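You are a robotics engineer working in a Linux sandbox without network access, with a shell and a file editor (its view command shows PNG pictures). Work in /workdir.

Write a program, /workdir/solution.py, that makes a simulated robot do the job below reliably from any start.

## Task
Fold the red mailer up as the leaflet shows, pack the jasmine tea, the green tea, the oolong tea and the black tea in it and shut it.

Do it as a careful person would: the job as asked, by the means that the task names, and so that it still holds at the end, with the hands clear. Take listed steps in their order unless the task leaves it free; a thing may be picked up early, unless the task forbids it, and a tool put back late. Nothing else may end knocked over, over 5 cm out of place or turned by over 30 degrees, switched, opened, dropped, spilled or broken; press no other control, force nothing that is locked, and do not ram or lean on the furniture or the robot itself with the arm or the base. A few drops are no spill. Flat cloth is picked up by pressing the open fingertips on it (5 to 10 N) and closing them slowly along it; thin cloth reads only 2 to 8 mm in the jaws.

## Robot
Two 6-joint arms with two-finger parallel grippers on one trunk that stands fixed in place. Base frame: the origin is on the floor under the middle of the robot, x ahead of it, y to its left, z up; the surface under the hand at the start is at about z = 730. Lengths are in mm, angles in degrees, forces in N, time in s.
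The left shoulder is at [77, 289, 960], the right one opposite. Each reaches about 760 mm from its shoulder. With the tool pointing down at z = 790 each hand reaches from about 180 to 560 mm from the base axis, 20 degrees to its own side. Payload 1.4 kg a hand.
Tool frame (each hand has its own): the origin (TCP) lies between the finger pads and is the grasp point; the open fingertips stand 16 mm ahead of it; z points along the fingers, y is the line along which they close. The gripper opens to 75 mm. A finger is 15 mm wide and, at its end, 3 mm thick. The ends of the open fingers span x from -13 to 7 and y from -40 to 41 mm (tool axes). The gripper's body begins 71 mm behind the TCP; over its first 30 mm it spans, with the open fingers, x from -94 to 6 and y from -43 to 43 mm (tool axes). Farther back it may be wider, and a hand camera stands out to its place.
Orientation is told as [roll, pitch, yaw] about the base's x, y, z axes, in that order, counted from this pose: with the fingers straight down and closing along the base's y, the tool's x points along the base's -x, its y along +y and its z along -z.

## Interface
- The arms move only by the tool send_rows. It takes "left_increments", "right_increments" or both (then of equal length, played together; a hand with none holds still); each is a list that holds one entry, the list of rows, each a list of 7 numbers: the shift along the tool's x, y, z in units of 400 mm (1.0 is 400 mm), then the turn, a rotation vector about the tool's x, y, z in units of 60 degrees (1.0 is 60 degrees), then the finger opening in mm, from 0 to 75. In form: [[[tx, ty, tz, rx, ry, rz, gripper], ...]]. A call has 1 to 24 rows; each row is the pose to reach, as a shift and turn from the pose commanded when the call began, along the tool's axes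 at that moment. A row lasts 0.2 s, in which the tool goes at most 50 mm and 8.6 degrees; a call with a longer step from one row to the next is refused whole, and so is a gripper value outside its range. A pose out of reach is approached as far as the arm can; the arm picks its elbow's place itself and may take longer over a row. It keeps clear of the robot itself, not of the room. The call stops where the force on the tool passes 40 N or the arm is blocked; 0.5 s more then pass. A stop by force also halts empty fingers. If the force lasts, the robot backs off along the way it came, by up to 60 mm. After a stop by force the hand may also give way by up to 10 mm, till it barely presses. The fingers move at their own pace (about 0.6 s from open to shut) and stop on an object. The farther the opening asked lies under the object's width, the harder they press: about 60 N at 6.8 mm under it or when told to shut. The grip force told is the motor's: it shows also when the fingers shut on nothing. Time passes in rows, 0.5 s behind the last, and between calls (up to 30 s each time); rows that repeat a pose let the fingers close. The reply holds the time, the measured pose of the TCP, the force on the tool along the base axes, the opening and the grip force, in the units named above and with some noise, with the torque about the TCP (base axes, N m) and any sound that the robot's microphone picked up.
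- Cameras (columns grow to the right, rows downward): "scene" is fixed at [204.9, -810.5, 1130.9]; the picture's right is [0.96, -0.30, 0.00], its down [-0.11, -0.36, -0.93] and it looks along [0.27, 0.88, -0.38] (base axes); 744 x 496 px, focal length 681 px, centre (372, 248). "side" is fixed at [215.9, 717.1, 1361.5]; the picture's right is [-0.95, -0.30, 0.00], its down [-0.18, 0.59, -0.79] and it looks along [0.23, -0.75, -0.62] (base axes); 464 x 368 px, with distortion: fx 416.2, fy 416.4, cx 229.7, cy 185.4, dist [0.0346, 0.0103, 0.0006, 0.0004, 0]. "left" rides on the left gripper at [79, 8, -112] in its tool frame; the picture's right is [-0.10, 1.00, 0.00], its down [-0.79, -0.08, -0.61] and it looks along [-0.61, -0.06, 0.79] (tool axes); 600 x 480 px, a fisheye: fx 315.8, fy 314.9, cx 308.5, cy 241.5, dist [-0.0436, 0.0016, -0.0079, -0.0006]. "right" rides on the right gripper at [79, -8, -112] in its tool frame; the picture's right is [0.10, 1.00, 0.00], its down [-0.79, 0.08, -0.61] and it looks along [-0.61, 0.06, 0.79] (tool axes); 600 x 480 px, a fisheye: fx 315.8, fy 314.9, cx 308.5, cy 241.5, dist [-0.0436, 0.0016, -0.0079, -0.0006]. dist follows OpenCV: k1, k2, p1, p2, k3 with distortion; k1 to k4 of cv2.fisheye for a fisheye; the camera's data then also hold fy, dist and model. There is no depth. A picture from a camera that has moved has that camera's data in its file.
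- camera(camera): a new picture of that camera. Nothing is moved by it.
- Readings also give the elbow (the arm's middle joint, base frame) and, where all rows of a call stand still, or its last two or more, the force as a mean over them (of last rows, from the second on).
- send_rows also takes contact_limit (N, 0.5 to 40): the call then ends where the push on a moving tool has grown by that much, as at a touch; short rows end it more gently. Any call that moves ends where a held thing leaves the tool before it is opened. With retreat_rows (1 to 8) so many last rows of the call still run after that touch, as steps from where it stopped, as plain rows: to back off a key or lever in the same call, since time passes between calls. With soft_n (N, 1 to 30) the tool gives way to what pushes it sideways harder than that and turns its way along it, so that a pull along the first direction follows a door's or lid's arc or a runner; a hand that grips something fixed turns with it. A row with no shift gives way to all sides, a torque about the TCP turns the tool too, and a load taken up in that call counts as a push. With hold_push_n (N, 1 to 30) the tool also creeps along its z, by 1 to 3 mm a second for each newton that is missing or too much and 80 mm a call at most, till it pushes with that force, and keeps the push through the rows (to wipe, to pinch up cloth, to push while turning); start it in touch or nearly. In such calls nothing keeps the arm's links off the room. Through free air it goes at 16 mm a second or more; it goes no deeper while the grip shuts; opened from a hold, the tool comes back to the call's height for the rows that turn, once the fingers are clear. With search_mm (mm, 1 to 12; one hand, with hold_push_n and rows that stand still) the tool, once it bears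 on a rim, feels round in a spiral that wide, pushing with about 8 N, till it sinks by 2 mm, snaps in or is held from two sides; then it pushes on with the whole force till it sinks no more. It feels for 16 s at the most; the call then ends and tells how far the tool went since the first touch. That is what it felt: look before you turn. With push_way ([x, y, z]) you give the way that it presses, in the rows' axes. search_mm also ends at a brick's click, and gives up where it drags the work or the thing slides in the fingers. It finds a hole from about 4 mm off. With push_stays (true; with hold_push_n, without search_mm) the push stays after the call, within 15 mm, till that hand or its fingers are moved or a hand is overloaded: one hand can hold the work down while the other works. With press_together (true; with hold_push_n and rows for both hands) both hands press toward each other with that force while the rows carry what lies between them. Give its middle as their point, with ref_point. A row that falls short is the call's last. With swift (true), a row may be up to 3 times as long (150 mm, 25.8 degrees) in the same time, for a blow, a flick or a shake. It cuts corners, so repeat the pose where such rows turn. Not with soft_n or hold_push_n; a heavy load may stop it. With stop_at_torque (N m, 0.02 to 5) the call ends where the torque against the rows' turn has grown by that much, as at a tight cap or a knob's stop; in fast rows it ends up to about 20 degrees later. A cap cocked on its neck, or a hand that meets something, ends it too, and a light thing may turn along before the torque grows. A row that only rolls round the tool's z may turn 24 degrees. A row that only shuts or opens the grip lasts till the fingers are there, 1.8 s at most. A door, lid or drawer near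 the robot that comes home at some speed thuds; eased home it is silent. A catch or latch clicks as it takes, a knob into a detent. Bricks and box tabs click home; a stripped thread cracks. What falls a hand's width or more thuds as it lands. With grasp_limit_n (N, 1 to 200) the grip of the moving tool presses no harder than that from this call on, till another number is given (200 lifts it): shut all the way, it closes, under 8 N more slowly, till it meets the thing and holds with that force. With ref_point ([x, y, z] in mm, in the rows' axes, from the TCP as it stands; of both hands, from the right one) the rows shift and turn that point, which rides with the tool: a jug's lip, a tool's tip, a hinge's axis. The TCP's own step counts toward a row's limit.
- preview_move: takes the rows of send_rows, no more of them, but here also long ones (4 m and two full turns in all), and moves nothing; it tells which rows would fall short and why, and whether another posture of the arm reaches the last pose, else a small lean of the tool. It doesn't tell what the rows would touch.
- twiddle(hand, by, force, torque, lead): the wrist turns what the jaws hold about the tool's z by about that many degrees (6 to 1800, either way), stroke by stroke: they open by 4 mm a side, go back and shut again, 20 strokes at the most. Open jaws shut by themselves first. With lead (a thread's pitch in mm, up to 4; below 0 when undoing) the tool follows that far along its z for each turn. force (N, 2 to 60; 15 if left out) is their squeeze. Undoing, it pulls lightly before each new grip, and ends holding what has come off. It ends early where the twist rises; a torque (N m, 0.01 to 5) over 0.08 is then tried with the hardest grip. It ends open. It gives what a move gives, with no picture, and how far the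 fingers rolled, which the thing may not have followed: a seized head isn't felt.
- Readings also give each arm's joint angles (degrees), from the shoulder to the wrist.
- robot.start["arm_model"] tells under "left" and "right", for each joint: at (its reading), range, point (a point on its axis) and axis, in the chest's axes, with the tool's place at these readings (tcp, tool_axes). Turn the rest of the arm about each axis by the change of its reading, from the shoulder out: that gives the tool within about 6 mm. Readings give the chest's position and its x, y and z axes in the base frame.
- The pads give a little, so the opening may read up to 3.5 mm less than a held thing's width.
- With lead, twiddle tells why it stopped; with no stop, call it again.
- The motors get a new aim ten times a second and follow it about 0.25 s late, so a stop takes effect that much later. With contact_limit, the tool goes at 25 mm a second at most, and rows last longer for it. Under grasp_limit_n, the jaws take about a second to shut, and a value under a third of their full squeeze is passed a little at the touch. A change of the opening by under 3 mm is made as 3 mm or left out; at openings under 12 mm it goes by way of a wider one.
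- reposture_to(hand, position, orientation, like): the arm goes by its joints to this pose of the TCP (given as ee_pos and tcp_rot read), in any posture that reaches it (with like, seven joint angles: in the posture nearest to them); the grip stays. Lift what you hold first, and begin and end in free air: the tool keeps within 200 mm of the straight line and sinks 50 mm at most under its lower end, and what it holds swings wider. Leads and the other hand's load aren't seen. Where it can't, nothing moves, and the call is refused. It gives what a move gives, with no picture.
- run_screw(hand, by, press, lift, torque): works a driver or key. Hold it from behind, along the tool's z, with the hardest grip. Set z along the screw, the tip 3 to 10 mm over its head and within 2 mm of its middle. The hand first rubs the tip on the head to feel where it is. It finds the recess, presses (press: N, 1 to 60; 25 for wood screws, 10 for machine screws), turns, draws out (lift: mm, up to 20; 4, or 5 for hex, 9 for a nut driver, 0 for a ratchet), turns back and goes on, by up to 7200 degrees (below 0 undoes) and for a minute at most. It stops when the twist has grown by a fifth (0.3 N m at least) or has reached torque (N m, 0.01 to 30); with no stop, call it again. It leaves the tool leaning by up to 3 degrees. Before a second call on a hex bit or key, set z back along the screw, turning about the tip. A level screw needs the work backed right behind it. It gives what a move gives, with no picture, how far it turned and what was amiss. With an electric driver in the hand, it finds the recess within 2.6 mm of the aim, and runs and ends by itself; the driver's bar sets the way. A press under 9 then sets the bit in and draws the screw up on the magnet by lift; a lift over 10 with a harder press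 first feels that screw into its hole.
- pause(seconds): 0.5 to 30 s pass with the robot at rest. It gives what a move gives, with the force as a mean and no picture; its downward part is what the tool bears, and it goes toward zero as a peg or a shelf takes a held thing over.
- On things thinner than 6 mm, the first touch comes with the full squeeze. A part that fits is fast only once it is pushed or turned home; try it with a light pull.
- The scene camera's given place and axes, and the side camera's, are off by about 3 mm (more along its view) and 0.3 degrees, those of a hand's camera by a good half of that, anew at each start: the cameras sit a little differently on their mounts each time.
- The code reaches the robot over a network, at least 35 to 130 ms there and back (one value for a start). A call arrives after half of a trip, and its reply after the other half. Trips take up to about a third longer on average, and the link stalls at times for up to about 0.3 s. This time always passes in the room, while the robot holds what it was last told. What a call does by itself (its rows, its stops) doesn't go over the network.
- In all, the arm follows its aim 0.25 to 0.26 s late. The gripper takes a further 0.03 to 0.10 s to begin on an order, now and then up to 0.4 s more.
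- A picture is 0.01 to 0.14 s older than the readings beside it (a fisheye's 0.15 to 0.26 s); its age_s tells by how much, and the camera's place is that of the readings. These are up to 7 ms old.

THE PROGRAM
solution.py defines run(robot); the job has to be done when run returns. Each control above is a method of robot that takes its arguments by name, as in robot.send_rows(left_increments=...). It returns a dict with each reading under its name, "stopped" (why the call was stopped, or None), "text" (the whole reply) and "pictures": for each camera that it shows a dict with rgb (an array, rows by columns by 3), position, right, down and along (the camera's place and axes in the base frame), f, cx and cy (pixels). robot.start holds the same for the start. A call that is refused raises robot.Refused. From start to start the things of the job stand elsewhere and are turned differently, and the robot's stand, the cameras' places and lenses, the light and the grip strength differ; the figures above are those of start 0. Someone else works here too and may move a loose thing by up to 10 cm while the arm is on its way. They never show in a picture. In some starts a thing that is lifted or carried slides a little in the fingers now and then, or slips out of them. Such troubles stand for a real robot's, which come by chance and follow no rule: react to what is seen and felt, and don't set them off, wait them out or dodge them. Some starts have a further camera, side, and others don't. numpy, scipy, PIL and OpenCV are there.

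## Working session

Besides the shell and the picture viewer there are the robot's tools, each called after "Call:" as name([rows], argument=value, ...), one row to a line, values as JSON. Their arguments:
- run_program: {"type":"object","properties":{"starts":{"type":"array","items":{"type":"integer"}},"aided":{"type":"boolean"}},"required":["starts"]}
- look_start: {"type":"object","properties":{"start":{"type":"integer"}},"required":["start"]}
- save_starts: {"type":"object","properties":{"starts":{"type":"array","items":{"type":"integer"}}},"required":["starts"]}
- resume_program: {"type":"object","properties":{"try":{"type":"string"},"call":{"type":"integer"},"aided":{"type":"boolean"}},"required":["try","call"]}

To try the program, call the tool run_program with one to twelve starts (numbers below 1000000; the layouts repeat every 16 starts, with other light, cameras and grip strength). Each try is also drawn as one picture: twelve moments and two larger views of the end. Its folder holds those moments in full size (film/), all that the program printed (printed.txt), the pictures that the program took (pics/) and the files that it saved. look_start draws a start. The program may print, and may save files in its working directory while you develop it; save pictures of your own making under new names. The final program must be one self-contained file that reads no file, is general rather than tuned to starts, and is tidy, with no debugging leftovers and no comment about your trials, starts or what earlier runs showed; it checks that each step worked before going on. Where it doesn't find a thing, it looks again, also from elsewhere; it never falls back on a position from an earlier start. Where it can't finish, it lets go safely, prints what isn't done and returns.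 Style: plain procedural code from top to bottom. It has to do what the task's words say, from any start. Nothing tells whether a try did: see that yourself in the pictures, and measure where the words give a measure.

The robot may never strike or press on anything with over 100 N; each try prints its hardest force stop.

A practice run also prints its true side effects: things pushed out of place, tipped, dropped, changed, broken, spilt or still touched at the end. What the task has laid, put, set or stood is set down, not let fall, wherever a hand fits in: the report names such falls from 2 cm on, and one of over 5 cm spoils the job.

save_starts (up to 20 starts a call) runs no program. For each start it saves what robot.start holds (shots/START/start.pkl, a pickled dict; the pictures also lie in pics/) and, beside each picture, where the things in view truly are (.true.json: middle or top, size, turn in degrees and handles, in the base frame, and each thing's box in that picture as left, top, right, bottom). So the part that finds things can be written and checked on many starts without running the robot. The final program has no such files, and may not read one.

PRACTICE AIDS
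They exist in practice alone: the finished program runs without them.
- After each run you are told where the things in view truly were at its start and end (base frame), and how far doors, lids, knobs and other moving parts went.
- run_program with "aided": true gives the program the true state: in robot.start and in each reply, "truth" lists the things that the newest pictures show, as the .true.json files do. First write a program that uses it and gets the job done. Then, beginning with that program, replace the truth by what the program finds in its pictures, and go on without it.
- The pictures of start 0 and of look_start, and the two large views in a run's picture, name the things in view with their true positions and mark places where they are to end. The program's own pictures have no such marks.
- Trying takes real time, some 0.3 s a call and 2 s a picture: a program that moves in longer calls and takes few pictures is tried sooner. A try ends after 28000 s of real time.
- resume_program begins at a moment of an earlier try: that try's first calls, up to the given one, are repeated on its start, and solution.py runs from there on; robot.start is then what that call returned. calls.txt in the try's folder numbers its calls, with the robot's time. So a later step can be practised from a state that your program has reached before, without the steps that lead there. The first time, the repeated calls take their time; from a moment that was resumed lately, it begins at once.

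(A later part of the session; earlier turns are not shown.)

```bash
cd /workdir; cat src/c_arm.py
```

```text
# ---------------------------------------------------------------- the arms

JOINTS = [0, 1, 3, 4, 5, 6]
STIFFNESS = np.array([80, 80, 80, 10, 10, 10.])
PLAY = np.radians([.18, 0, 0, 0, .13, .1])
SAG = np.radians([0, 0, .1, .3, .1, 0])
FINGER = np.array([(5.5, 14.5), (-1.5, 14.5), (5, 5), (-10, 5), (4, -5), (-8, -5), (-18, -5), (3, -15), (-12, -15), (-26, -15),
                   (2, -27), (-18, -27), (-38, -27), (0, -39), (-25, -39), (-55, -39), (-2, -51), (-25, -51), (-50, -51),
                   (-75, -48), (-95, -51)])
PALM = np.array([(x, y, -76, 16) for x in (-80, -56, -32, -8) for y in (-30, 0, 30)] + [(-72, 0, -98, 18)]
                + [(-44, 0, z, 31) for z in (-100, -125, -150)] + [(15, 0, -122, 8), (45, 0, -122, 8), (85, 0, -120, 22)])


def read_chain(start, h):
    m = start['arm_model'][h]
    chest = rigid(np.round(start['chest position']), square(np.array(start['chest axes']).T))
    axes = np.array(m['axis'])[JOINTS] @ chest[:3, :3].T
    return SimpleNamespace(zero=np.radians(m['at'])[JOINTS], points=apply(chest, m['point'])[JOINTS],
                           axes=axes / norm(axes, axis=1)[:, None],
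                           tool=chest @ rigid(m['tcp'], square(np.array(m['tool_axes']).T)))


def corrected(chain, offsets, base):
    return SimpleNamespace(zero=chain.zero - offsets, points=apply(base, chain.points),
                           axes=chain.axes @ base[:3, :3].T, tool=base @ chain.tool)


def forward(chain, q):
    """Tool pose, and the places and directions of the joint axes."""
    rot, shift, points, axes = np.eye(3), np.zeros(3), [], []
    for axis, point, angle in zip(chain.axes, chain.points, q - chain.zero):
        axes.append(rot @ axis)
        points.append(rot @ point + shift)
        step = rotm(axis, angle)
        shift = shift + rot @ (point - step @ point)
        rot = rot @ step
    return rigid(shift, rot) @ chain.tool, np.array(points), np.array(axes)


def jacobian(chain, q):
    M, points, axes = forward(chain, q)
    return M, np.vstack([np.cross(axes, M[:3, 3] - points).T, axes.T])


def inverse(chain, M, q):
    """Joint angles near q for the tool pose M; None where there are none."""
    weight = np.array([1, 1, 1, 200, 200, 200.])
    for _ in range(30):
        F, J = jacobian(chain, q)
        e = np.r_[M[:3, 3] - F[:3, 3], rotvec(M[:3, :3] @ F[:3, :3].T)] * weight
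        if np.abs(e).max() < .02:
            return q
        J = J * weight[:, None]
        d = np.linalg.solve(J.T @ J + np.eye(6) * 4, J.T @ e)
        q = q + d * min(1, .4 / np.abs(d).max())
    return None


def gravity(chain, q):
    """Torque (N m) of the arm's weight about each joint."""
    M, P, axes = forward(chain, q)
    centres = np.array([(P[1] + P[2]) / 2, (P[2] + P[3]) / 2, P[4], M[:3] @ [-35, 0, -110, 1]])
    masses = np.array([1.2, 1, .8, 1]) * (np.arange(6)[:, None] <= [1, 2, 3, 5])
    return -np.cross(axes, masses @ centres - masses.sum(1)[:, None] * P)[:, 2] / 102


def spare(a, q):
    """Degrees left to the nearest joint limit."""
    return -99 if q is None else np.degrees(np.minimum(q - a.range[:, 0], a.range[:, 1] - q)).min()


def posture(h, M):
    """Joint angles for the true tool pose M, in the arm's usual posture."""
    a = s.arm[h]
    wrist = M[:3] @ [-44, 0, -150, 1] - a.read.points[0]
    q = np.radians([0, 35, 95, 45, 90, 0])
    q[0] = -np.arctan2(wrist[1], wrist[0])
    F, _, axes = forward(a.true, q)
    q[5] = np.clip(rotvec(M[:3, :3] @ F[:3, :3].T) @ axes[5], -2, 2)
    return inverse(a.true, M, q)


def hand_balls(gap):
    """Balls (x, y, z, radius) that fill the gripper and its camera, in the tool frame."""
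    r = np.minimum((3 + (14.5 - FINGER[:, 1]) * .28) / 2, np.interp(FINGER[:, 0], [-95, -50], [6, 11]))
    rails = [(x, g * max(54 - gap / 2, 30), -78, 8) for x in (-6, -82) for g in (-1, 1)]
    return np.vstack([np.c_[FINGER[:, 0], g * (gap / 2 + r), FINGER[:, 1], r] for g in (-1, 1)] + [PALM, rails])


def arm_balls(chain, q, gap):
    M, P, axes = forward(chain, q)
    hand = hand_balls(gap)
    out = axes[4] * np.sign(axes[4] @ (P[4] - P[5]))
    links = [(*(P[4] + out * k), 31) for k in (-35, -5, 20)] + [(*((P[3] + P[4]) / 2), 35)]
    links += [(*(P[3] + (P[2] - P[3]) * k), 42) for k in np.linspace(0, 1, 6)]
    return np.vstack([np.c_[apply(M, hand[:, :3]), hand[:, 3]], links])


def balls_now(h):
    a = s.arm[h]
    return arm_balls(a.true, a.q, a.gap)


def ball_gap(A, B):
    return (norm(A[:, None, :3] - B[None, :, :3], axis=2) - A[:, None, 3] - B[None, :, 3]).min()


def room(balls, other, folds):
    """Distances from an arm to the other arm, the robot's stand, the leaflet, the table, the mailer and the teas."""
    p, r = balls[:, :3], balls[:, 3]
    height = p[:, 2] - s.table
    out = {'arm': ball_gap(balls, other) - 10,
           'stand': (np.hypot(np.maximum(p[:, 0] - 170, 0), np.maximum(p[:, 2] - 850, 0)) - r).min(),
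           'leaflet': (s.far + .4 * height - p[:, 0] - r).min(),
           'table': (height - r).min(),
           'mailer': (card_distance(apply(inv(s.box), p), folds) - r).min()}
    for name, place in s.teas.items():
        out[name] = (norm(np.maximum(np.abs(apply(inv(place), p) - [0, 0, 10]) - TEA / 2, 0), axis=1) - r).min()
    return out


def ease(h, poses, gap=40, but=None):
    """How well an arm takes these poses: the least of the degrees to a joint's limit and the mm to anything in the way."""
    a, q, least = s.arm[h], None, 99
    for M in poses:
        q = posture(h, M) if q is None else inverse(a.true, M, q)
        if spare(a, q) < 0:
            return -99
        gaps = room(arm_balls(a.true, q, gap), np.zeros((1, 4)), np.eye(4)[None])
        least = min(least, spare(a, q), np.degrees(q[2]) - 38, gaps['stand'], gaps['leaflet'],
                    *(gaps[name] + 9 for name in s.teas if name != but))
    return least


# ---------------------------------------------------------------- talking to the robot

def reading(reply, h):
    rot = Rotation.from_euler('xyz', reply[h + '_tcp_rot'], degrees=True).as_matrix()
    return rigid(reply[h + '_ee_pos'], rot @ DOWN)


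def camera_pose(picture):
    return rigid(picture['position'], square(np.stack([picture[k] for k in ('right', 'down', 'along')], 1)))


def note(reply):
    """Keep the reply, and where the joints truly stand, with their play and sag."""
    s.reply = reply
    s.heard += reply['text'].lower().count('click')
    for h, a in s.arm.items():
        rough = np.radians(reply[h + '_joint angles'])[JOINTS]
        q = inverse(a.read, reading(reply, h), rough)
        q = rough if q is None else q
        a.play = np.clip(a.play - (q - a.motors), -PLAY, PLAY)
        a.motors = q
        a.q = q + a.play + SAG * gravity(a.read, q)


def call(name, **arguments):
    try:
        reply = getattr(s.robot, name)(**arguments)
    except s.robot.Refused as refusal:
        raise Trouble(f'{name} was refused: {refusal}')
    if name != 'camera':
        note(reply)
    return reply


def tool(h):
    return forward(s.arm[h].true, s.arm[h].q)[0]


def tip(h, point=TIP):
    """Where a point of the tool is, in the mailer's frame."""
    return apply(inv(s.box) @ tool(h), point)


def rest(h, lift=0):
    """Drop the push of a hand and make its commanded pose known again."""
    a = s.arm[h]
    M = rigid([0, 0, lift]) @ reading(s.reply, h)
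    call('reposture_to', hand=h, position=M[:3, 3].tolist(),
         orientation=Rotation.from_matrix(M[:3, :3] @ DOWN).as_euler('xyz', degrees=True).tolist())
    a.command, a.aim, a.aim_q, a.force, a.way, a.lost = M, tool(h), a.q, np.zeros(3), np.zeros(6), False


def begin(robot):
    start = robot.start
    s.robot, s.arm, s.heard, s.table, s.angles, s.teas, s.sightings = robot, {}, 0, 730., {}, {}, []
    s.far, s.curled, s.latched, s.packed = 650, set(), set(), set()
    s.fixed = {c: camera_pose(p) for c, p in start['pictures'].items() if c not in HANDS}
    for h in HANDS:
        chain, mount = read_chain(start, h), inv(reading(start, h)) @ camera_pose(start['pictures'][h])
        s.arm[h] = SimpleNamespace(read=chain, true=chain, range=np.radians(start['arm_model'][h]['range'])[JOINTS],
                                   motors=np.radians(start[h + '_joint angles'])[JOINTS], play=np.zeros(6),
                                   gap=start[h + '_finger_gap'], holds=None, told_mount=mount, mount=mount)
    note(start)
    for h in HANDS:
        rest(h)


def send(plans, **options):
    """Turn planned joint angles into rows and send them."""
    poses = [{h: (forward(s.arm[h].read, row.told)[0], row.gap) for h, row in zip(plans, rows)} for rows in zip(*plans.values())]
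    while poses:
        rows, last = [], {h: s.arm[h].command for h in plans}
        for i, pose in enumerate(poses):
            parts = int(max(max(np.divide(apart(last[h], pose[h][0]), (48, 8.3))) for h in plans)) + 1
            rows += [(i + (k + 1) // parts, {h: (between(last[h], M, (k + 1) / parts), gap) for h, (M, gap) in pose.items()})
                     for k in range(parts)]
            last = {h: pose[h][0] for h in plans}
        rows, arguments = rows[:24], {}
        for h in plans:
            steps = [(inv(s.arm[h].command) @ row[h][0], row[h][1]) for _, row in rows]
            arguments[h + '_increments'] = [[[*(D[:3, 3] / 400).tolist(), *(np.degrees(rotvec(D)) / 60).tolist(), float(gap)]
                                             for D, gap in steps]]
        reply = call('send_rows', **arguments, **options)
        parted = re.search(r'stopped in row (\d+).*left the tool', reply['text'])
        done, end = rows[min(int(parted[1]), len(rows)) - 1 if parted else -1]
        for h in plans:
            s.arm[h].command, s.arm[h].gap = end[h][0], end[h][1]
        idle = {h: a.command for h, a in s.arm.items() if h not in plans and a.force.any()}
        if reply['stopped']:
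            for h, a in s.arm.items():
                a.command = reading(reply, h)
        if 'short by' in reply['text'] or reply['stopped'] and (not parted or any(s.arm[h].holds for h in plans)):
            for h in plans:
                s.arm[h].lost = True
            raise Trouble(f"the move ended early: {reply['stopped'] or 'out of reach'}")
        for h, M in idle.items() if parted else ():
            send({h: [SimpleNamespace(told=inverse(s.arm[h].read, M, s.arm[h].motors), gap=s.arm[h].gap)]})
        poses = poses[min(done, len(poses) - 1) if parted else done:]


def plan(h, path, gaps=None, forces=None, hold=1, lever=(0, 0, 0)):
    """Commands that lead the tool through true poses: they run ahead by the joints' friction and by the push wanted."""
    a = s.arm[h]
    count = len(path)

    def per_row(value, now):
        value = np.array(now if value is None else value, float)
        if value.ndim == np.ndim(now):
            value = np.linspace(now, value, count + 1)[1:]
        return list(value) + [value[-1]] * (count + hold - len(value))

    q, rows = a.aim_q, []
    since, way = q if a.force.any() else a.q, a.way
    for i, (M, gap, force) in enumerate(zip(list(path) + [path[-1]] * hold, per_row(gaps, a.gap), per_row(forces, a.force))):
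        q = inverse(a.true, M, q)
        if q is None:
            raise Trouble(f'the {h} hand cannot reach that far')
        moving = np.abs(q - since) > np.radians(.12)
        way = np.where(moving, np.sign(q - since), way * (.6 if i < count else 1))
        since = np.where(moving, q, since)
        load = gravity(a.true, q)
        friction = np.radians([.4, .35, .3, .9, .95, 1] + np.abs(load) * [0, .1, .11, .25, 1, 0])
        wrench = np.r_[force, np.cross(M[:3, :3] @ lever, force)]
        told = q - SAG * load + way * (friction + PLAY) + jacobian(a.true, q)[1].T @ wrench / 1000 / STIFFNESS
        if spare(a, told) < 1.2:
            raise Trouble(f'the {h} arm is at a joint limit')
        rows.append(SimpleNamespace(aim=M, q=q, told=told, gap=gap, force=force, way=way))
    return rows


def play(plans, **options):
    """Run the plans of one hand or of both."""
    for i in range(len(next(iter(plans.values())))):
        true, told = [], []
        for h, a in s.arm.items():
            row = plans[h][i] if h in plans else SimpleNamespace(q=a.q, told=a.motors, gap=a.gap)
            true.append(arm_balls(a.true, row.q, row.gap))
            told.append(arm_balls(a.read, row.told, row.gap))
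        if min(ball_gap(*true), ball_gap(*told) + 15) < 3:
            raise Trouble('the hands would meet')
    send(plans, **options)
    for h, rows in plans.items():
        a, end = s.arm[h], rows[-1]
        a.aim, a.aim_q, a.force, a.way = end.aim, end.q, end.force, end.way


def follow(h, path, gaps=None, forces=None, hold=1, lever=(0, 0, 0), **options):
    play({h: plan(h, path, gaps, forces, hold, lever)}, **options)


def go(h, *poses, step=30, gap=None, force=None, hold=1, **options):
    """Straight moves through the poses, at most step mm to a row."""
    path, A = [], s.arm[h].aim
    for B in poses:
        count = int(max(np.divide(apart(A, B), (step, 6)))) + 1
        path += [between(A, B, (i + 1) / count) for i in range(count)]
        A = B
    follow(h, path, gap, force, hold, **options)


def backed(M, back=0, up=0):
    """The tool pose M drawn back along the fingers and lifted."""
    return rigid([0, 0, up]) @ M @ rigid([0, 0, -back])


def travel(h, M, gap=None, hold=2):
    """A free move to M by way of the joints, round whatever is known to be in the way."""
    a = s.arm[h]
    gap = a.gap if gap is None else gap
    other, folds = balls_now(OTHER[h]), folded(s.angles)
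    first, last = a.aim_q, posture(h, M)
    if norm(first - (last if last is not None else 0)) < .01 and gap == a.gap:
        return
    if spare(a, last) < 3:
        raise Trouble(f'the {h} hand cannot take that pose')

    def free(q):
        balls = arm_balls(a.true, q, max(gap, a.gap, 46 * bool(a.holds)))
        if a.holds:
            corners = apply(forward(a.true, q)[0] @ inv(a.holds[1]), [(x, y, 10) for x in (-13, 13) for y in (-25, 0, 25)])
            balls = np.vstack([balls, np.c_[corners, np.full(6, 12)]])
        return np.array(list(room(balls, other, folds).values()))

    def leg(p, q, step):
        count = int(max(np.divide(apart(forward(a.true, p)[0], forward(a.true, q)[0]), (step, step / 6)).max(),
                        np.degrees(np.abs(q - p).max()) * 6 / step)) + 1
        return list(np.linspace(p, q, count + 1)[1:])

    ends = [(forward(a.true, q)[0], free(q)) for q in (first, last)]

    def passable(p, q):
        for k in leg(p, q, 18)[::-1]:
            here = forward(a.true, k)[0]
            need = np.minimum(20, np.min([gaps - 2 + .1 * apart(end, here)[0] for end, gaps in ends], 0))
            if (free(k) < need).any():
                return False
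        return True

    def detours(end):
        poses = [backed(end, back, up) for back, up in ((0, 30), (40, 0), (20, 60), (80, 0), (50, 110), (120, 40), (0, 170))]
        return [q for q in (posture(h, P) for P in poses) if spare(a, q) > 4]

    route = [first, last]
    if not passable(first, last):
        outs = [first] + [q for q in detours(ends[0][0]) if passable(first, q)]
        ins = [last] + [q for q in detours(ends[1][0]) if passable(q, last)]
        pairs = sorted(((p, q) for p in outs for q in ins), key=lambda pq: norm(pq[0] - first) + norm(pq[1] - last))
        route = next(([first, p, q, last] for p, q in pairs if passable(p, q)), None)
        for height in (900, 970):
            for y in (150, 300, 420):
                via = posture(h, rigid([360, SIDE[h] * y, height], turn(Y, -20) @ DOWN)) if route is None else None
                p = None if via is None else next((p for p in outs if passable(p, via)), None)
                q = None if p is None else next((q for q in ins if passable(via, q)), None)
                route = route if q is None else [first, p, via, q, last]
        if route is None:
            raise Trouble(f'no free way for the {h} hand')
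    joints = [k for p, q in zip(route, route[1:]) if p is not q for k in leg(p, q, 40) + [q]]
    follow(h, [forward(a.true, q)[0] for q in joints], gap, np.zeros(3), hold)


def attitude(h, yaw=0, pitch=0, lean=0):
    """Yaw turns the fingers' sloping side inward, pitch points them toward that side, lean points them inward."""
    return turn(Z, -SIDE[h] * yaw) @ turn(Y, -pitch) @ turn(X, -SIDE[h] * lean)


def at(p, rot, point=TIP, frame=None):
    """The tool pose that has the given point of the tool at p of the mailer's frame."""
    rot = rot @ DOWN
    return (s.box if frame is None else frame) @ rigid(np.array(p, float) - rot @ point, rot)


def pointing(azimuth, tilt, spin=0):
    """The fingers tilted from straight down toward an azimuth, after a spin about the vertical."""
    return turn(Z, azimuth) @ turn(Y, -tilt) @ turn(Z, spin - azimuth)



def grasp(name, along, reach, slant=0, toe=1):
    """The tool round a panel of the flat blank: the tips reach mm from its crease, the fingers slanted along the crease."""
    _, p, d, _ = PANELS[name]
    d = np.array([*d, 0.])
    e = np.abs(np.cross(Z, d))
    x, z = -toe * (e * cos(slant) + d * sin(slant)), e * sin(slant) - d * cos(slant)
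    rot = np.stack([x, np.cross(z, x), z], 1)
    return rigid([*p, 1] + d * reach + e * along - rot @ TIP, rot)
```

```bash
cd /workdir; cat src/d_see.py
```

```text
# ---------------------------------------------------------------- seeing

def lens(picture, slope):
    """Distance from the picture's centre, in focal lengths, of a ray at this angle from the axis."""
    k = picture.get('dist')
    if picture.get('model') == 'fisheye':
        t = slope ** 2
        return slope * (1 + t * (k[0] + t * (k[1] + t * (k[2] + t * k[3]))))
    r = np.tan(np.minimum(slope, 1.2))
    return r if k is None else r * (1 + r ** 2 * (k[0] + r ** 2 * (k[1] + r ** 2 * k[4])))


def project(picture, camera, points):
    q = (points - camera[:3, 3]) @ camera[:3, :3]
    r = np.hypot(q[..., 0], q[..., 1]) + 1e-9
    scale = lens(picture, np.minimum(np.arctan2(r, q[..., 2]), 1.5)) / r
    return q[..., :2] * scale[..., None] * [picture['f'], picture.get('fy', picture['f'])] + [picture['cx'], picture['cy']]


def sample(image, pixels, outside=0):
    pixels = np.clip(pixels, -50, 2000).astype(np.float32)
    return cv2.remap(image, pixels[..., 0], pixels[..., 1], cv2.INTER_LINEAR, borderValue=outside)


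def in_view(picture, pixels):
    height, width = picture['rgb'].shape[:2]
    inside = (pixels > 6).all(-1) & (pixels < [width - 7, height - 7]).all(-1)
    return inside & ((norm(pixels - [picture['cx'], picture['cy']], axis=-1) < 290) | (picture.get('model') != 'fisheye'))


def hidden(eye, points, balls, margin):
    """Which of the points the balls hide from the eye."""
    ray = points - eye
    length = norm(ray, axis=1)[:, None]
    centre = balls[:, :3] - eye
    along = ray / length @ centre.T
    near = norm(centre, axis=1)
    size = balls[:, 3] * 1.3 + margin + near * .02
    return ((near > size + 25) & (along > 0) & (along < length + balls[:, 3]) & (near ** 2 - along ** 2 < size ** 2)).any(1)


def snap(name, picture=None):
    """A picture with its camera's true pose, its redness, and the balls of the arms that may hide things."""
    picture = picture or call('camera', camera=name)['pictures'][name]
    rgb = picture['rgb'].astype(np.float32)
    red, green = rgb[..., 0], rgb[..., 1]
    camera = tool(name) @ s.arm[name].mount if name in HANDS else s.fixed[name]
    return SimpleNamespace(name=name, picture=picture, camera=camera, rgb=rgb, strength=red - 1.2 * green,
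                           red=np.clip(((red - green) / (red + green + 8) - .2) / .22, 0, 1),
                           balls=np.vstack([balls_now(h) for h in HANDS]))


def cast(eye, rays, folds):
    """How far each ray runs (in lengths of itself) till it meets card; all in the mailer's frame."""
    origin = ((eye - folds[:, :3, 3])[:, None] @ folds[:, :3, :3])
    way = rays[None] @ folds[:, :3, :3]
    run = (1 - origin[..., 2]) / np.where(np.abs(way[..., 2]) < 1e-9, 1e-9, way[..., 2])
    i = np.clip(origin[..., :2] + way[..., :2] * run[..., None] + 450.5, 0, 899).astype(int)
    met = (LABEL[i[..., 0], i[..., 1]] == np.arange(len(folds))[:, None]) & (run > 0)
    return np.where(met, run, np.inf).min(0)


def rim_in(folds, panel, points):
    return np.einsum('nij,nj->ni', folds[panel, :3, :3], points) + folds[panel, :3, 3]


def visible_rims(view, camera, box, folds):
    """The rim points that this view should show, as outlines against the background or as cut edges before other card."""
    local = inv(box) @ camera
    eye, axes = local[:3, 3], folds[RIM_PANEL, :3, :3]
    place = rim_in(folds, RIM_PANEL, RIM_POINT)
    ray = place - eye
    depth = norm(ray, axis=1)[:, None]
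    outward = np.einsum('nij,nj->ni', axes, RIM_NORMAL)
    across = np.cross(ray, np.cross(outward, axes[:, :, 2]))
    across /= norm(across, axis=1)[:, None] + 1e-9
    across *= np.where((across * outward).sum(1) < 0, -1, 1)[:, None] * depth / view.picture['f']
    facing = -(ray * axes[:, :, 2]).sum(1) / depth[:, 0]
    behind = np.minimum(cast(eye, ray + 4 * across, folds), cast(eye, ray + 8 * across, folds))
    seen = (cast(eye, ray, folds) > 1 - 3 / depth[:, 0]) & in_view(view.picture, project(view.picture, local, place))
    seen &= ~hidden(camera[:3, 3], apply(box, place), view.balls, 2)
    outline = seen & np.isinf(behind) & np.isfinite(cast(eye, ray - 4 * across, folds))
    ridge = seen & ~outline & RIM_CUT & (behind > 1 + 8 / depth[:, 0]) & (-(ray * outward).sum(1) > .4 * depth[:, 0])
    ridge &= depth[:, 0] < 1.1 * view.picture['f']
    k = np.flatnonzero(outline | ridge)
    points = RIM_POINT[k] + (np.sign(facing[k]) * outline[k])[:, None] * Z
    pixels = project(view.picture, local, rim_in(folds, RIM_PANEL[k], points))
    along = project(view.picture, local, place[k] + np.cross(outward, axes[:, :, 2])[k]) - project(view.picture, local, place[k])
    normal = along[:, ::-1] * [1, -1] / (norm(along, axis=1)[:, None] + 1e-9)
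    normal *= np.sign(((project(view.picture, local, place[k] + across[k]) - project(view.picture, local, place[k])) * normal).sum(1))[:, None]
    return SimpleNamespace(panel=RIM_PANEL[k], points=points, pixels=pixels, normal=normal, ridge=ridge[k],
                           spacing=np.minimum(1, norm(along, axis=1)))


def match_rims(view, rims, reach):
    """Search up to reach pixels across each rim for where it really is."""
    steps = np.arange(-reach - 3, reach + 3.1, .5)
    across = rims.pixels[:, None] + rims.normal[:, None] * steps[None, :, None]
    red, strength = sample(view.red, across), sample(view.strength, across)
    inside, outside = strength[:, :-12], strength[:, 12:]
    drop = (strength[:, 4:-8] - strength[:, 8:-4]) / (np.abs(inside) + 10) * red[:, :-12] * (1 - np.minimum(red[:, 10:-2], red[:, 12:]))
    dip = (np.minimum(inside, outside) - strength[:, 6:-6]) / (np.abs(inside + outside) / 2 + 10) * red[:, :-12] * red[:, 12:]
    score = np.where(rims.ridge[:, None], dip, drop)
    best = (score * np.exp(-.5 * (steps[6:-6] / reach) ** 2)).argmax(1)
    rows = np.arange(len(best))
    near = np.clip(best[:, None] + np.arange(-2, 3), 0, score.shape[1] - 1)
    weight = np.maximum(score[rows[:, None], near], 0) ** 2 + 1e-9
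    rims.found = score[rows, best] > .14
    rims.target = rims.pixels + rims.normal * ((steps[6:-6][near] * weight).sum(1) / weight.sum(1))[:, None]


def fit_mailer(views, box, angles, place_sd, angle_sd, camera_sd, reaches):
    """Fit the mailer's place, the named crease angles and a small error of each camera to the rims in the pictures."""
    names = list(angle_sd)
    sd = np.r_[place_sd, [angle_sd[n] for n in names], np.tile(np.repeat(camera_sd, 3) * np.repeat([1, np.pi / 180], 3), len(views))]
    shared = 3 + len(names)

    def state(x):
        x = x * sd
        return (rigid([x[0], x[1], 0]) @ box @ rigid([0, 0, 0], turn(Z, x[2])),
                {**angles, **{n: angles.get(n, 0) + d for n, d in zip(names, x[3:])}},
                [v.camera @ twist(x[shared + 6 * i:shared + 6 * i + 6]) for i, v in enumerate(views)])

    def misses(x):
        place, bent, cameras = state(x)
        folds = folded(bent)
        return np.concatenate([((project(v.picture, inv(place) @ c, rim_in(folds, r.panel, r.points)) - r.target) * r.normal).sum(1)
                               for v, c, r in zip(views, cameras, rims)])

    x = np.zeros(len(sd))
    for reach in reaches:
        place, bent, cameras = state(x)
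        rims = [visible_rims(v, c, place, folded(bent)) for v, c in zip(views, cameras)]
        scale = np.concatenate([np.full(len(r.panel), reach if v.name in HANDS else max(3, reach / 2)) for v, r in zip(views, rims)])
        if len(scale) < 10:
            return SimpleNamespace(box=box, angles=angles, cameras=cameras, quality=0, count=0, cov=np.diag(sd ** 2), sd=angle_sd, agree={})
        for v, r in zip(views, rims):
            r.found, r.target = np.zeros(0, bool), np.zeros((0, 2))
            if len(r.panel):
                match_rims(v, r, reach if v.name in HANDS else max(3, reach // 2))
        found, spacing, panel = (np.concatenate([getattr(r, key) for r in rims]) for key in ('found', 'spacing', 'panel'))
        e = misses(x)
        J = np.stack([(misses(x + d) - e) / 1e-3 for d in np.eye(len(x)) * 1e-3], 1)
        change = np.zeros(len(x))
        for _ in range(6):
            left = e + J @ change
            weight = found * spacing / ((scale / 3) ** 2 + left ** 2) / 2
            H = J.T @ (J * weight[:, None]) + np.eye(len(x))
            change = -np.linalg.solve(H, J.T @ (weight * e) + x)
        x = x + change
    place, bent, cameras = state(x)
    good = found & (np.abs(misses(x)) < 2)
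    cov = inv(H) * np.outer(sd, sd)
    return SimpleNamespace(box=place, angles=bent, cameras=cameras, quality=good.mean(), count=good.sum(), cov=cov,
                           sd={n: cov[3 + i, 3 + i] ** .5 for i, n in enumerate(names)},
                           agree={n: (good[panel == k].sum(), (panel == k).sum()) for k, n in enumerate(NAMES)})


def top_view(view, image, corner, shape, step):
    """An image of a view laid out on a level grid that begins at corner; NaN where the view does not show it."""
    grid = corner + step * np.stack([*np.indices(shape), np.zeros(shape)], -1)
    pixels = project(view.picture, view.camera, grid)
    out = sample(image, pixels)
    coarse = grid[::3, ::3]
    covered = hidden(view.camera[:3, 3], coarse.reshape(-1, 3), view.balls, 4).reshape(coarse.shape[:2])
    out[~in_view(view.picture, pixels) | covered.repeat(3, 0).repeat(3, 1)[:shape[0], :shape[1]]] = np.nan
    return out


def find_blank(views):
    """The place of the flat blank that explains most of the red in the views, and the share of it that is seen."""
    votes = np.array([top_view(v, v.red * 2 - 1, (0, -720, s.table), (240, 360), 4) for v in views])
    votes = (np.nansum(votes, 0) / np.maximum(1, np.isfinite(votes).sum(0))).astype(np.float32)
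    shape = (LABEL < 255) - .7 * ((LABEL == 255) & (FAR.min(0) < 24))
    best = (-1, None)
    for angle in range(0, 360, 4):
        offsets = np.stack(np.meshgrid(*[np.arange(-80, 81.) * 4] * 2, indexing='ij'), -1) @ turn(Z, angle)[:2, :2]
        i = np.clip(offsets + 450.5, 0, 899).astype(int)
        score = cv2.filter2D(votes, -1, shape[i[..., 0], i[..., 1]].astype(np.float32), borderType=cv2.BORDER_CONSTANT)[45:165]
        row, column = np.unravel_index(score.argmax(), score.shape)
        if score.max() > best[0]:
            best = (score.max(), on_table((row + 45) * 4, column * 4 - 720, angle))
    return best[1], best[0] * 16 / np.abs(shape).sum()


def tint(rgb):
    """Red and blue against green, and brightness, as logarithms."""
    r, g, b = np.moveaxis(np.log(rgb + 6), -1, 0)
    return np.stack([r - g, b - g, g], -1)


def tea_likeness(view, name):
    """For each pixel, how much it looks like the top of that tea rather than like the table or anything else."""
    if not hasattr(view, 'tint'):
        view.tint = tint(cv2.GaussianBlur(view.rgb, (0, 0), .8))
        wood = top_view(view, view.tint, (250, -320, s.table), (55, 100), 8).reshape(-1, 3)
        wood = wood[(wood[:, 0] - wood[:, 1] > .2) & (wood[:, 0] > 0) & (wood[:, 0] < .45) & (wood[:, 2] > 3.9)]
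        view.tint -= np.median(wood, 0) if len(wood) > 30 else (.17, -.31, 4.8)
        view.tint[..., 2] = np.maximum(view.tint[..., 2], -1.3)
    tea, table = (np.exp(-.5 * (((view.tint - mean) / spread) ** 2).sum(-1)) for mean, spread in (TEA_TINT[name], TABLE_TINT))
    return (tea / (tea + table + .04)).astype(np.float32)


def match_tea(name, views, middle, span, step, yaws):
    """The best place for a tea within span of middle (a point under it), and how well it fits there, from 0 to 1."""
    pad, half = int(90 / step), np.array(span) // step
    corner = middle + [*(-(pad + half) * step), TEA[2]]
    maps = [top_view(v, tea_likeness(v, name), corner, 2 * (pad + half) + 1, step) for v in views]
    best = (-9, None)
    for yaw in yaws:
        outline = (TEA[:2] / 2 * [(1, 1), (-1, 1), (-1, -1), (1, -1)]) @ turn(Z, yaw)[:2, :2].T
        total, seen = 0, 0
        for view, likeness in zip(views, maps):
            toward = view.camera[:3, 3] - middle
            top, whole = np.zeros((2, 2 * pad + 1, 2 * pad + 1), np.uint8)
            for mask, points in ((top, outline), (whole, np.vstack([outline, outline + toward[:2] * TEA[2] / toward[2]]))):
                cv2.fillConvexPoly(mask, cv2.convexHull(np.int32((points[:, ::-1] / step + pad) * 16)), 1, shift=4)
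            ring = (cv2.distanceTransform(1 - whole, cv2.DIST_L2, 3) * step < 13) & (whole == 0)
            weight = np.float32(top / top.sum() - ring / ring.sum())
            total += cv2.matchTemplate(np.nan_to_num(likeness - .5), weight, cv2.TM_CCORR)
            seen += cv2.matchTemplate(np.float32(np.isfinite(likeness)), np.abs(weight) / 2, cv2.TM_CCORR)
        score = total / np.maximum(seen, .8) * (1 - .25 * np.exp(-seen))
        i = np.unravel_index(score.argmax(), score.shape)
        if score[i] > best[0]:
            best = (score[i], rigid(middle + step * np.array([*(i - half), 0]), turn(Z, yaw)))
    return best[1], best[0]


def find_tea(name, views, middle, span):
    place, _ = match_tea(name, views, np.array(middle, float), span, 4, range(0, 180, 15))
    return match_tea(name, views, place[:3, 3], (12, 12), 1, heading(place) + np.arange(-16, 17, 2))


def sight(name):
    """Measure where a camera is over the flat blank, for the calibration."""
    view = snap(name)
    known = sum(seen[0] == name for seen in s.sightings) > 1 or name not in HANDS
    fit = fit_mailer([view], s.box, {}, (.01, .01, .01), {}, (10, 4), (16, 10, 6, 4, 3) if known else (44, 36, 28, 20, 14, 10, 6, 4, 3))
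    if fit.quality < .7 or fit.count < 70:
        return False
    noise = np.diag(np.repeat([.6, .003], 3) ** 2) + fit.cov[3:, 3:]
    s.sightings.append((name, s.arm[name].q if name in HANDS else camera_pose(view.picture), inv(s.box) @ fit.cameras[0],
                        inv(np.linalg.cholesky(noise))))
    return True


def calibrate():
    """Joint offsets, base and camera mount of each arm, the fixed cameras and the blank's place, from all sightings."""
    sd = np.r_[[.035] * 6, [2] * 3, [.007] * 3, [1.5] * 3, [.003] * 3]

    def model(h, x):
        a, x = s.arm[h], x * sd
        foot = rigid(a.read.points[0])
        return corrected(a.read, x[:6], foot @ twist(x[6:12]) @ inv(foot)), a.told_mount @ twist(x[12:])

    def place(x):
        return rigid(x[36:39]) @ s.box @ rigid([0, 0, 0], turn(Z, x[39]))

    def errors(x):
        models = {L: model(L, x[:18]), R: model(R, x[18:36])}
        out = [x[:36], x[36:] / 20]
        for name, where, seen, whiten in s.sightings:
            told = forward(models[name][0], where)[0] @ models[name][1] if name in HANDS else where
            D = inv(place(x) @ seen) @ told
            e = np.r_[D[:3, 3], rotvec(D)]
            out.append(whiten @ e if name in HANDS else e / [4, 4, 8, .007, .007, .007])
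        return np.concatenate(out)

    x = least_squares(errors, np.zeros(40), loss='soft_l1', f_scale=2, ftol=1e-4).x
    s.box = place(x)
    s.table = s.box[2, 3]
    for h, part in zip(HANDS, (x[:18], x[18:36])):
        a = s.arm[h]
        a.true, a.mount = model(h, part)
        a.aim = forward(a.true, a.aim_q)[0]
    for name, _, seen, _ in s.sightings:
        if name not in HANDS:
            s.fixed[name] = s.box @ seen
    return np.abs(errors(x)[40:]).max()
```

```bash
cd /workdir; cat src/e_job.py; cat dev.py; cat solution.py
```

```text
# ---------------------------------------------------------------- basic moves

def bend(name):
    return s.angles.get(name, 0)


def opening(h):
    return s.reply[h + '_finger_gap']


def aimed(h, azimuth, tilt, spin):
    """An attitude given for the left hand, mirrored for the right."""
    return pointing(SIDE[h] * azimuth, tilt, SIDE[h] * spin)


def park(h):
    travel(h, rigid([340, SIDE[h] * 390, 930], turn(Y, -20) @ turn(X, -SIDE[h] * 20) @ DOWN))


def grip(h, force):
    go(h, s.arm[h].aim, gap=[0], hold=2, grasp_limit_n=force)
    return opening(h)


def survey(hands, unsure=None, place=(4, 4, 2)):
    """Look, and bring the mailer's place and the named creases (name: how unsure) up to date."""
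    fit = fit_mailer([snap(c) for c in (*s.fixed, *hands)], s.box, s.angles, place, unsure or {}, (1, .3), (12, 8, 6, 4, 3))
    s.box, s.angles = fit.box, fit.angles
    return fit


def lever_pose(foot, inward, rot, roll, gap, up=0):
    """The hand with its inner fingertip on foot, rolled about that tip so that the outer finger rises."""
    side = np.sign((rot @ DOWN)[:, 1] @ inward)
    return at(np.array([*foot[:2], 2 + up]), turn(np.cross(Z, inward), roll) @ rot, (5, side * gap / 2, 16))


def wrench(h, foot, inward, width, rot, rolls):
    """Crease a flat flap with one hand: a fingertip pins the card at foot and the other finger lifts the flap's edge."""
    side = np.sign((rot @ DOWN)[:, 1] @ inward)
    foot, shift = np.array([*foot, 0.]), np.zeros(3)

    def pose(roll, gap, up=0):
        return lever_pose(foot + shift, inward, rot, roll, gap, up)

    travel(h, pose(0, 72, 25), 72)
    for top in rolls:
        for _ in range(3):
            go(h, pose(-1.6, 72, -1), step=8, gap=[72])
            go(h, pose(-1.6, 72), force=-20 * Z, lever=(2, side * 28, 16), hold=2)
            miss = (tip(h, (5, side * 36, 16)) - foot) * [1, 1, 0]
            if abs(miss @ inward) < 3 and norm(miss) < 9:
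                break
            shift -= miss * .8
            go(h, pose(0, 72, 6), force=[np.zeros(3)])
        go(h, pose(-1.6, width), gap=[0], lever=(2, side * 28, 16), hold=5, grasp_limit_n=8)
        roll = 0
        for wanted in (top / 2, top):
            gap = opening(h)
            if gap > .55 * width:
                roll = wanted
                go(h, pose(roll, gap), lever=(5, side * gap / 2, 16), hold=0)
        trace('top', h, (5, side * (opening(h) / 2 + 1), 16))
        go(h, pose(roll, 72, 3), gap=[72], force=np.zeros(3), hold=2)
        shift -= miss * .8
        go(h, pose(0, 72, 6), hold=0)
    go(h, pose(-10, 72, 55), hold=2)


def sprung(most):
    """Where a crease comes to rest after it has been bent that far."""
    return max(0, .58 * (most - 15))


def arc(name, along, radius, keys, point=TIP):
    """Tool poses that lead a point of the tool along a panel's outer face as it turns; keys are (angle, attitude)."""
    _, p, d, _ = PANELS[name]
    spot = np.array([*p, -1.]) + np.array([*d, 0]) * radius + np.abs([d[1], d[0], 0]) * along
    poses, forces = [], []
    for (a, A), (b, B) in zip(keys, keys[1:]):
        count = int(max(abs(b - a) / 11, np.degrees(norm(rotvec(A.T @ B))) / 6)) + 1
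        for t in np.arange(len(poses) > 0, count + 1) / count:
            angle = a + (b - a) * t
            C = carried(name, {**s.angles, name: angle})
            spring = max(0, angle - max(bend(name), sprung(max(k for k, _ in keys) if b < a else angle)))
            poses.append(at(apply(C, spot), A @ unrotvec(rotvec(A.T @ B) * t), point))
            forces.append(s.box[:3, :3] @ C[:3, 2] * CREASE[name.split()[-1]] * spring / radius)
    return poses, forces


def overfold(h, name, along, radius, keys, point=TIP):
    """Push a panel over with a fingertip, far enough for its crease to stay upright, and let it come back."""
    poses, forces = arc(name, along, radius, keys, point)
    top = int(np.argmax(norm(forces, axis=1))) + 1
    follow(h, poses[:top], forces=forces[:top], lever=point, hold=1)
    trace('over', h, point)
    follow(h, poses[top:], forces=forces[top:], lever=point, hold=0)
    s.angles[name] = max(bend(name), sprung(max(k for k, _ in keys)))


def sweep(h, name, along, radius, table):
    """Bring the shut fingers behind a flap from its free edge and overfold it; the table holds (angle, *attitude)."""
    angles, attitudes = zip(*[(row[0], aimed(h, *row[1:])) for row in table])
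    start = max(angles[0], min(bend(name), 80) - 20)
    k = max(1, np.searchsorted(angles[:np.argmax(angles)], start + 1))
    first = between(rigid(0, attitudes[k - 1]), rigid(0, attitudes[k]), (start - angles[k - 1]) / (angles[k] - angles[k - 1]))
    keys = [(start, first[:3, :3]), *zip(angles[k:], attitudes[k:])]
    inside, outside = (arc(name, along, r, keys)[0][0] for r in (radius, 62))
    travel(h, backed(outside, 10, 10), 0)
    go(h, outside, inside, step=12)
    overfold(h, name, along, radius, keys)
    go(h, backed(s.arm[h].aim, 55, 10), force=np.zeros(3), hold=2)


def mixed(first, last, t):
    return {n: first.get(n, 0) * (1 - t) + last.get(n, first.get(n, 0)) * t for n in {**first, **last}}


def clear_of_table(M, gap, height=8):
    """The tool pose M, lifted so far that the open hand keeps that height above the table."""
    balls = hand_balls(gap)
    return backed(M, up=max(0, s.table + height - (apply(M, balls[:, :3])[:, 2] - balls[:, 3]).min()))


def take(h, name, G, angles=None, way=None, gap=30, force=40):
    """Bring the open jaws round a panel, along the fingers or from the given way, and grip it with its creases at angles."""
    angles = {**s.angles, **(angles or {})}
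    M = s.box @ carried(name, angles) @ G
    inside = clear_of_table(M, gap)
    outside = backed(inside, 40) if way is None else rigid(s.box[:3, :3] @ way) @ inside
    travel(h, backed(outside, up=15), gap)
    go(h, backed(outside, up=3), inside, step=10, hold=2)
    go(h, inside, gap=[0], hold=1, grasp_limit_n=force)
    go(h, M, hold=1)
    trace('took', h)
    if not .7 < opening(h) < 12:
        raise Trouble(f'the {h} hand has missed the {name}')
    s.angles = angles
    s.arm[h].holds = name, G


def held_path(h, angles, box, count):
    name, G = s.arm[h].holds
    return [between(s.box, box, t) @ carried(name, mixed(s.angles, angles, t)) @ G for t in np.arange(1, count + 1) / count]


def swing(hands, angles, box=None, hold=1, down=0):
    """Bend creases to these angles, and slide the mailer to box, by the panels that the hands hold."""
    box = s.box if box is None else box
    count = int(max(sum(abs(v - bend(n)) for n, v in angles.items()) / 7, *np.divide(apart(s.box, box), (20, 4)))) + 1
    play({h: plan(h, held_path(h, angles, box, count), forces=[-Z * down], hold=hold) for h in hands})
    s.box = box
    s.angles.update(angles)
    trace('swung', hands[0])


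def anchor(h, force=9):
    """Press the side that the hand holds down on the table."""
    go(h, s.arm[h].aim, force=-Z * force, lever=(2, 0, 42), hold=2)


def regrip(h, G, force):
    """Loosen the jaws, turn them on the panel to the grasp G and grip again."""
    name = s.arm[h].holds[0]
    s.arm[h].holds = None
    go(h, s.arm[h].aim, gap=[14], hold=0)
    B = s.box @ carried(name, s.angles) @ G
    shift = rigid(TIP)
    follow(h, [between(s.arm[h].aim @ shift, B @ shift, t) @ inv(shift) for t in np.arange(1, 9) / 8])
    if grip(h, force) < .7:
        raise Trouble(f'the {h} hand has lost the {name}')
    s.arm[h].holds = name, G


def let_go(h, gap=30, back=45, up=10):
    """Stop pushing, open the jaws and draw them back."""
    a = s.arm[h]
    a.holds = None
    if a.force.any():
        go(h, a.aim, force=np.zeros(3), hold=1)
    go(h, a.aim, gap=[gap], hold=0)
    go(h, backed(a.aim, back, up), step=15, hold=1)


def trace(*what):
    pass
"development helpers: checkpoints, truth, dry runs"
import pickle,sys,os,time,traceback
import core
from core import *
np.set_printoptions(precision=1,suppress=True,linewidth=200)
s.n=0; s.truth={}; s.dry=False; s.verbose=False
SHORT={'front wall':'front','back wall':'back','tuck flap':'tuck'}
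def short(n):
    n=n[len('red mailer '):]
    return SHORT.get(n,n.replace(' wall top',' top').replace(' wall','').replace('lid wing','wing'))
def take_truth(r):
    for t in r.get('truth') or []: s.truth[t['name']]=t; t['call']=s.n
_call=core.call
def call(name,**kw):
    if s.dry: return None
    s.n+=1
    try: r=_call(name,**kw)
    except Trouble: raise
    take_truth(r)
    if name!='camera':
        for l in r['text'].split('\n'):
            if not (l.startswith(('left_','right_','clock','chest')) or 'allow a turn' in l): print('  !',s.n,l)
    return r
core.call=call
def save(name):
    if s.dry: return
    pickle.dump({k:v for k,v in s.__dict__.items() if k not in('robot','reply','dry','verbose')},open(name+'.pkl','wb')); print('CHECKPOINT',name,'call',s.n)
def load(robot,f):
    s.__dict__.update(pickle.load(open(f,'rb'))); s.robot=robot; s.reply=robot.start
def true_angles(): return {short(n):t['now'] for n,t in s.truth.items() if 'now' in t}
def true_box():
    m=s.truth['red mailer']; return on_table(*m['centre'][:2],m['yaw']+90)
def true_teas(): return {n:rigid([*t['centre'][:2],t['centre'][2]-10],turn(Z,t['yaw'])) for n,t in s.truth.items() if n.endswith(' tea')}
def state(tag=''):
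    if s.dry: return print(tag)
    m=s.truth.get('red mailer')
    if m: print(tag,'T',*np.int32(m['centre'][:2]),int(wrap(m['yaw']+90)),m.get('tilt') or '',' '.join('%s%s%d'%(''.join(w[0] for w in short(n).split()) if ' ' in short(n) else short(n),'=' if t['call']==s.n else '~',round(t['now'])) for n,t in s.truth.items() if abs(t.get('now',0))>1 and (t['call']==s.n or s.__dict__.get('stale')) and not any(k in n for k in s.__dict__.get('mute',()))))
def look(tag,*cams):
    for c in cams or ('scene',): call('camera',camera=c)
    state(tag)
def show(tag,h,point=TIP):
    if s.dry: return
    a=s.arm[h]; M=inv(s.box)@tool(h); A=inv(s.box)@a.aim; t=np.r_[point,1]
    print(tag,h[0],'tip',M[:3]@t,'err',(M-A)[:3]@t,np.degrees(rotvec(M[:3,:3]@A[:3,:3].T)).round(),'F',s.reply[h+'_wrist_force'],'g',s.reply[h+'_finger_gap'],end=' '); state()
def guarded(main):
    def run(robot):
        try: main(robot)
        except Trouble as e: print('ERR',e,[(f.name,f.lineno) for f in traceback.extract_tb(sys.exc_info()[2])][1:]); look('end',L,R,'scene')
    return run
def make_dry():
    s.dry=True
    def send(plans,**kw):
        for h,rows in plans.items():
            a=s.arm[h]; worst={}; m=99; other=balls_now(OTHER[h]); F=folded(s.angles); j3=999
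            for r in rows:
                m=min(m,spare(a,r.told)); j3=min(j3,np.degrees(r.q[2]))
                b=arm_balls(a.true,r.q,r.gap)
                for k,v in room(b[b[:,3]>4],other,F).items(): worst[k]=min(worst.get(k,999),v)
            a.q=a.motors=r.q; a.gap=r.gap
            st=[f for f in traceback.extract_stack() if f.name not in('send','follow','go','travel','play')][-2:]
            bad={k:round(v) for k,v in worst.items() if v<{'table':2,'mailer':-4}.get(k,12)}
            if m<8 or j3<48 or bad or s.verbose: print('   ',*[f'{f.name}:{f.lineno}' for f in st],h,'marg %.0f'%m,np.degrees(r.q).round(),bad)
    core.send=send
    def rest(h,lift=0):
        a=s.arm[h]; a.command=forward(a.read,a.motors)[0]; a.aim,a.aim_q,a.force,a.way,a.lost=tool(h),a.q,np.zeros(3),np.zeros(6),False
    core.rest=rest; globals()['rest']=rest
    s.dry_gap=True

def trace(tag,h=None,point=TIP):
    if s.dry: return
    if h: print(tag,h[0],tip(h,point),'g',s.reply[h+'_finger_gap'],s.reply[h+'_gripper_force'],'F',s.reply[h+'_wrist_force'],end=' ')
    state('' if h else tag)
core.trace=trace
_fit=core.fit_mailer
def fit_mailer(views,box,angles,place_sd,angle_sd,*a):
    fit=_fit(views,box,angles,place_sd,angle_sd,*a)
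    if len(s.sightings)>6 and place_sd[0]>1 and 'red mailer' in s.truth:
        T=true_angles(); fresh={short(n) for n,t in s.truth.items() if 'now' in t and t['call']>s.n-len(views)}
        if s.__dict__.get('keep',1): pickle.dump(dict(views=[(v.name,v.picture,v.camera,v.balls) for v in views],box=box,angles=dict(angles),sd=angle_sd,T=T,fresh=fresh,tbox=true_box(),table=s.table),open('sv%03d.pkl'%s.n,'wb'))
        D=inv(true_box())@fit.box
        print('  sv',s.n,'off',D[:2,3].round(),'%.1f'%heading(D),'moved %.0f %.0f'%apart(box,fit.box),'q %.2f n %d'%(fit.quality,fit.count),' '.join('%s %.0f/%.0f%s'%(''.join(w[0] for w in n.split()) if ' ' in n else n,fit.angles.get(n,0),T.get(n,np.nan),'' if n in fresh else '?') for n in angle_sd))
    return fit
core.fit_mailer=fit_mailer
def steps(robot,names,start=None):
    if start: load(robot,start)
    else: begin(robot)
    for i,n in enumerate(names):
        print('##',n,'call',s.n,'t',s.reply.get('clock')); exec(n,core.__dict__); save('c%d'%s.n)
import sys; sys.path.insert(0,'/workdir')
from dev import *
@guarded
def run(robot):
    s.mute=[]
    steps(robot,['find_and_calibrate()','find_teas(TEA_TINT)','make_room()','curl_side(s.first)','curl_side(OTHER[s.first])','raise_back()','raise_front()','fold_ears()','left_wall()','right_wall()','pack()'])
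```

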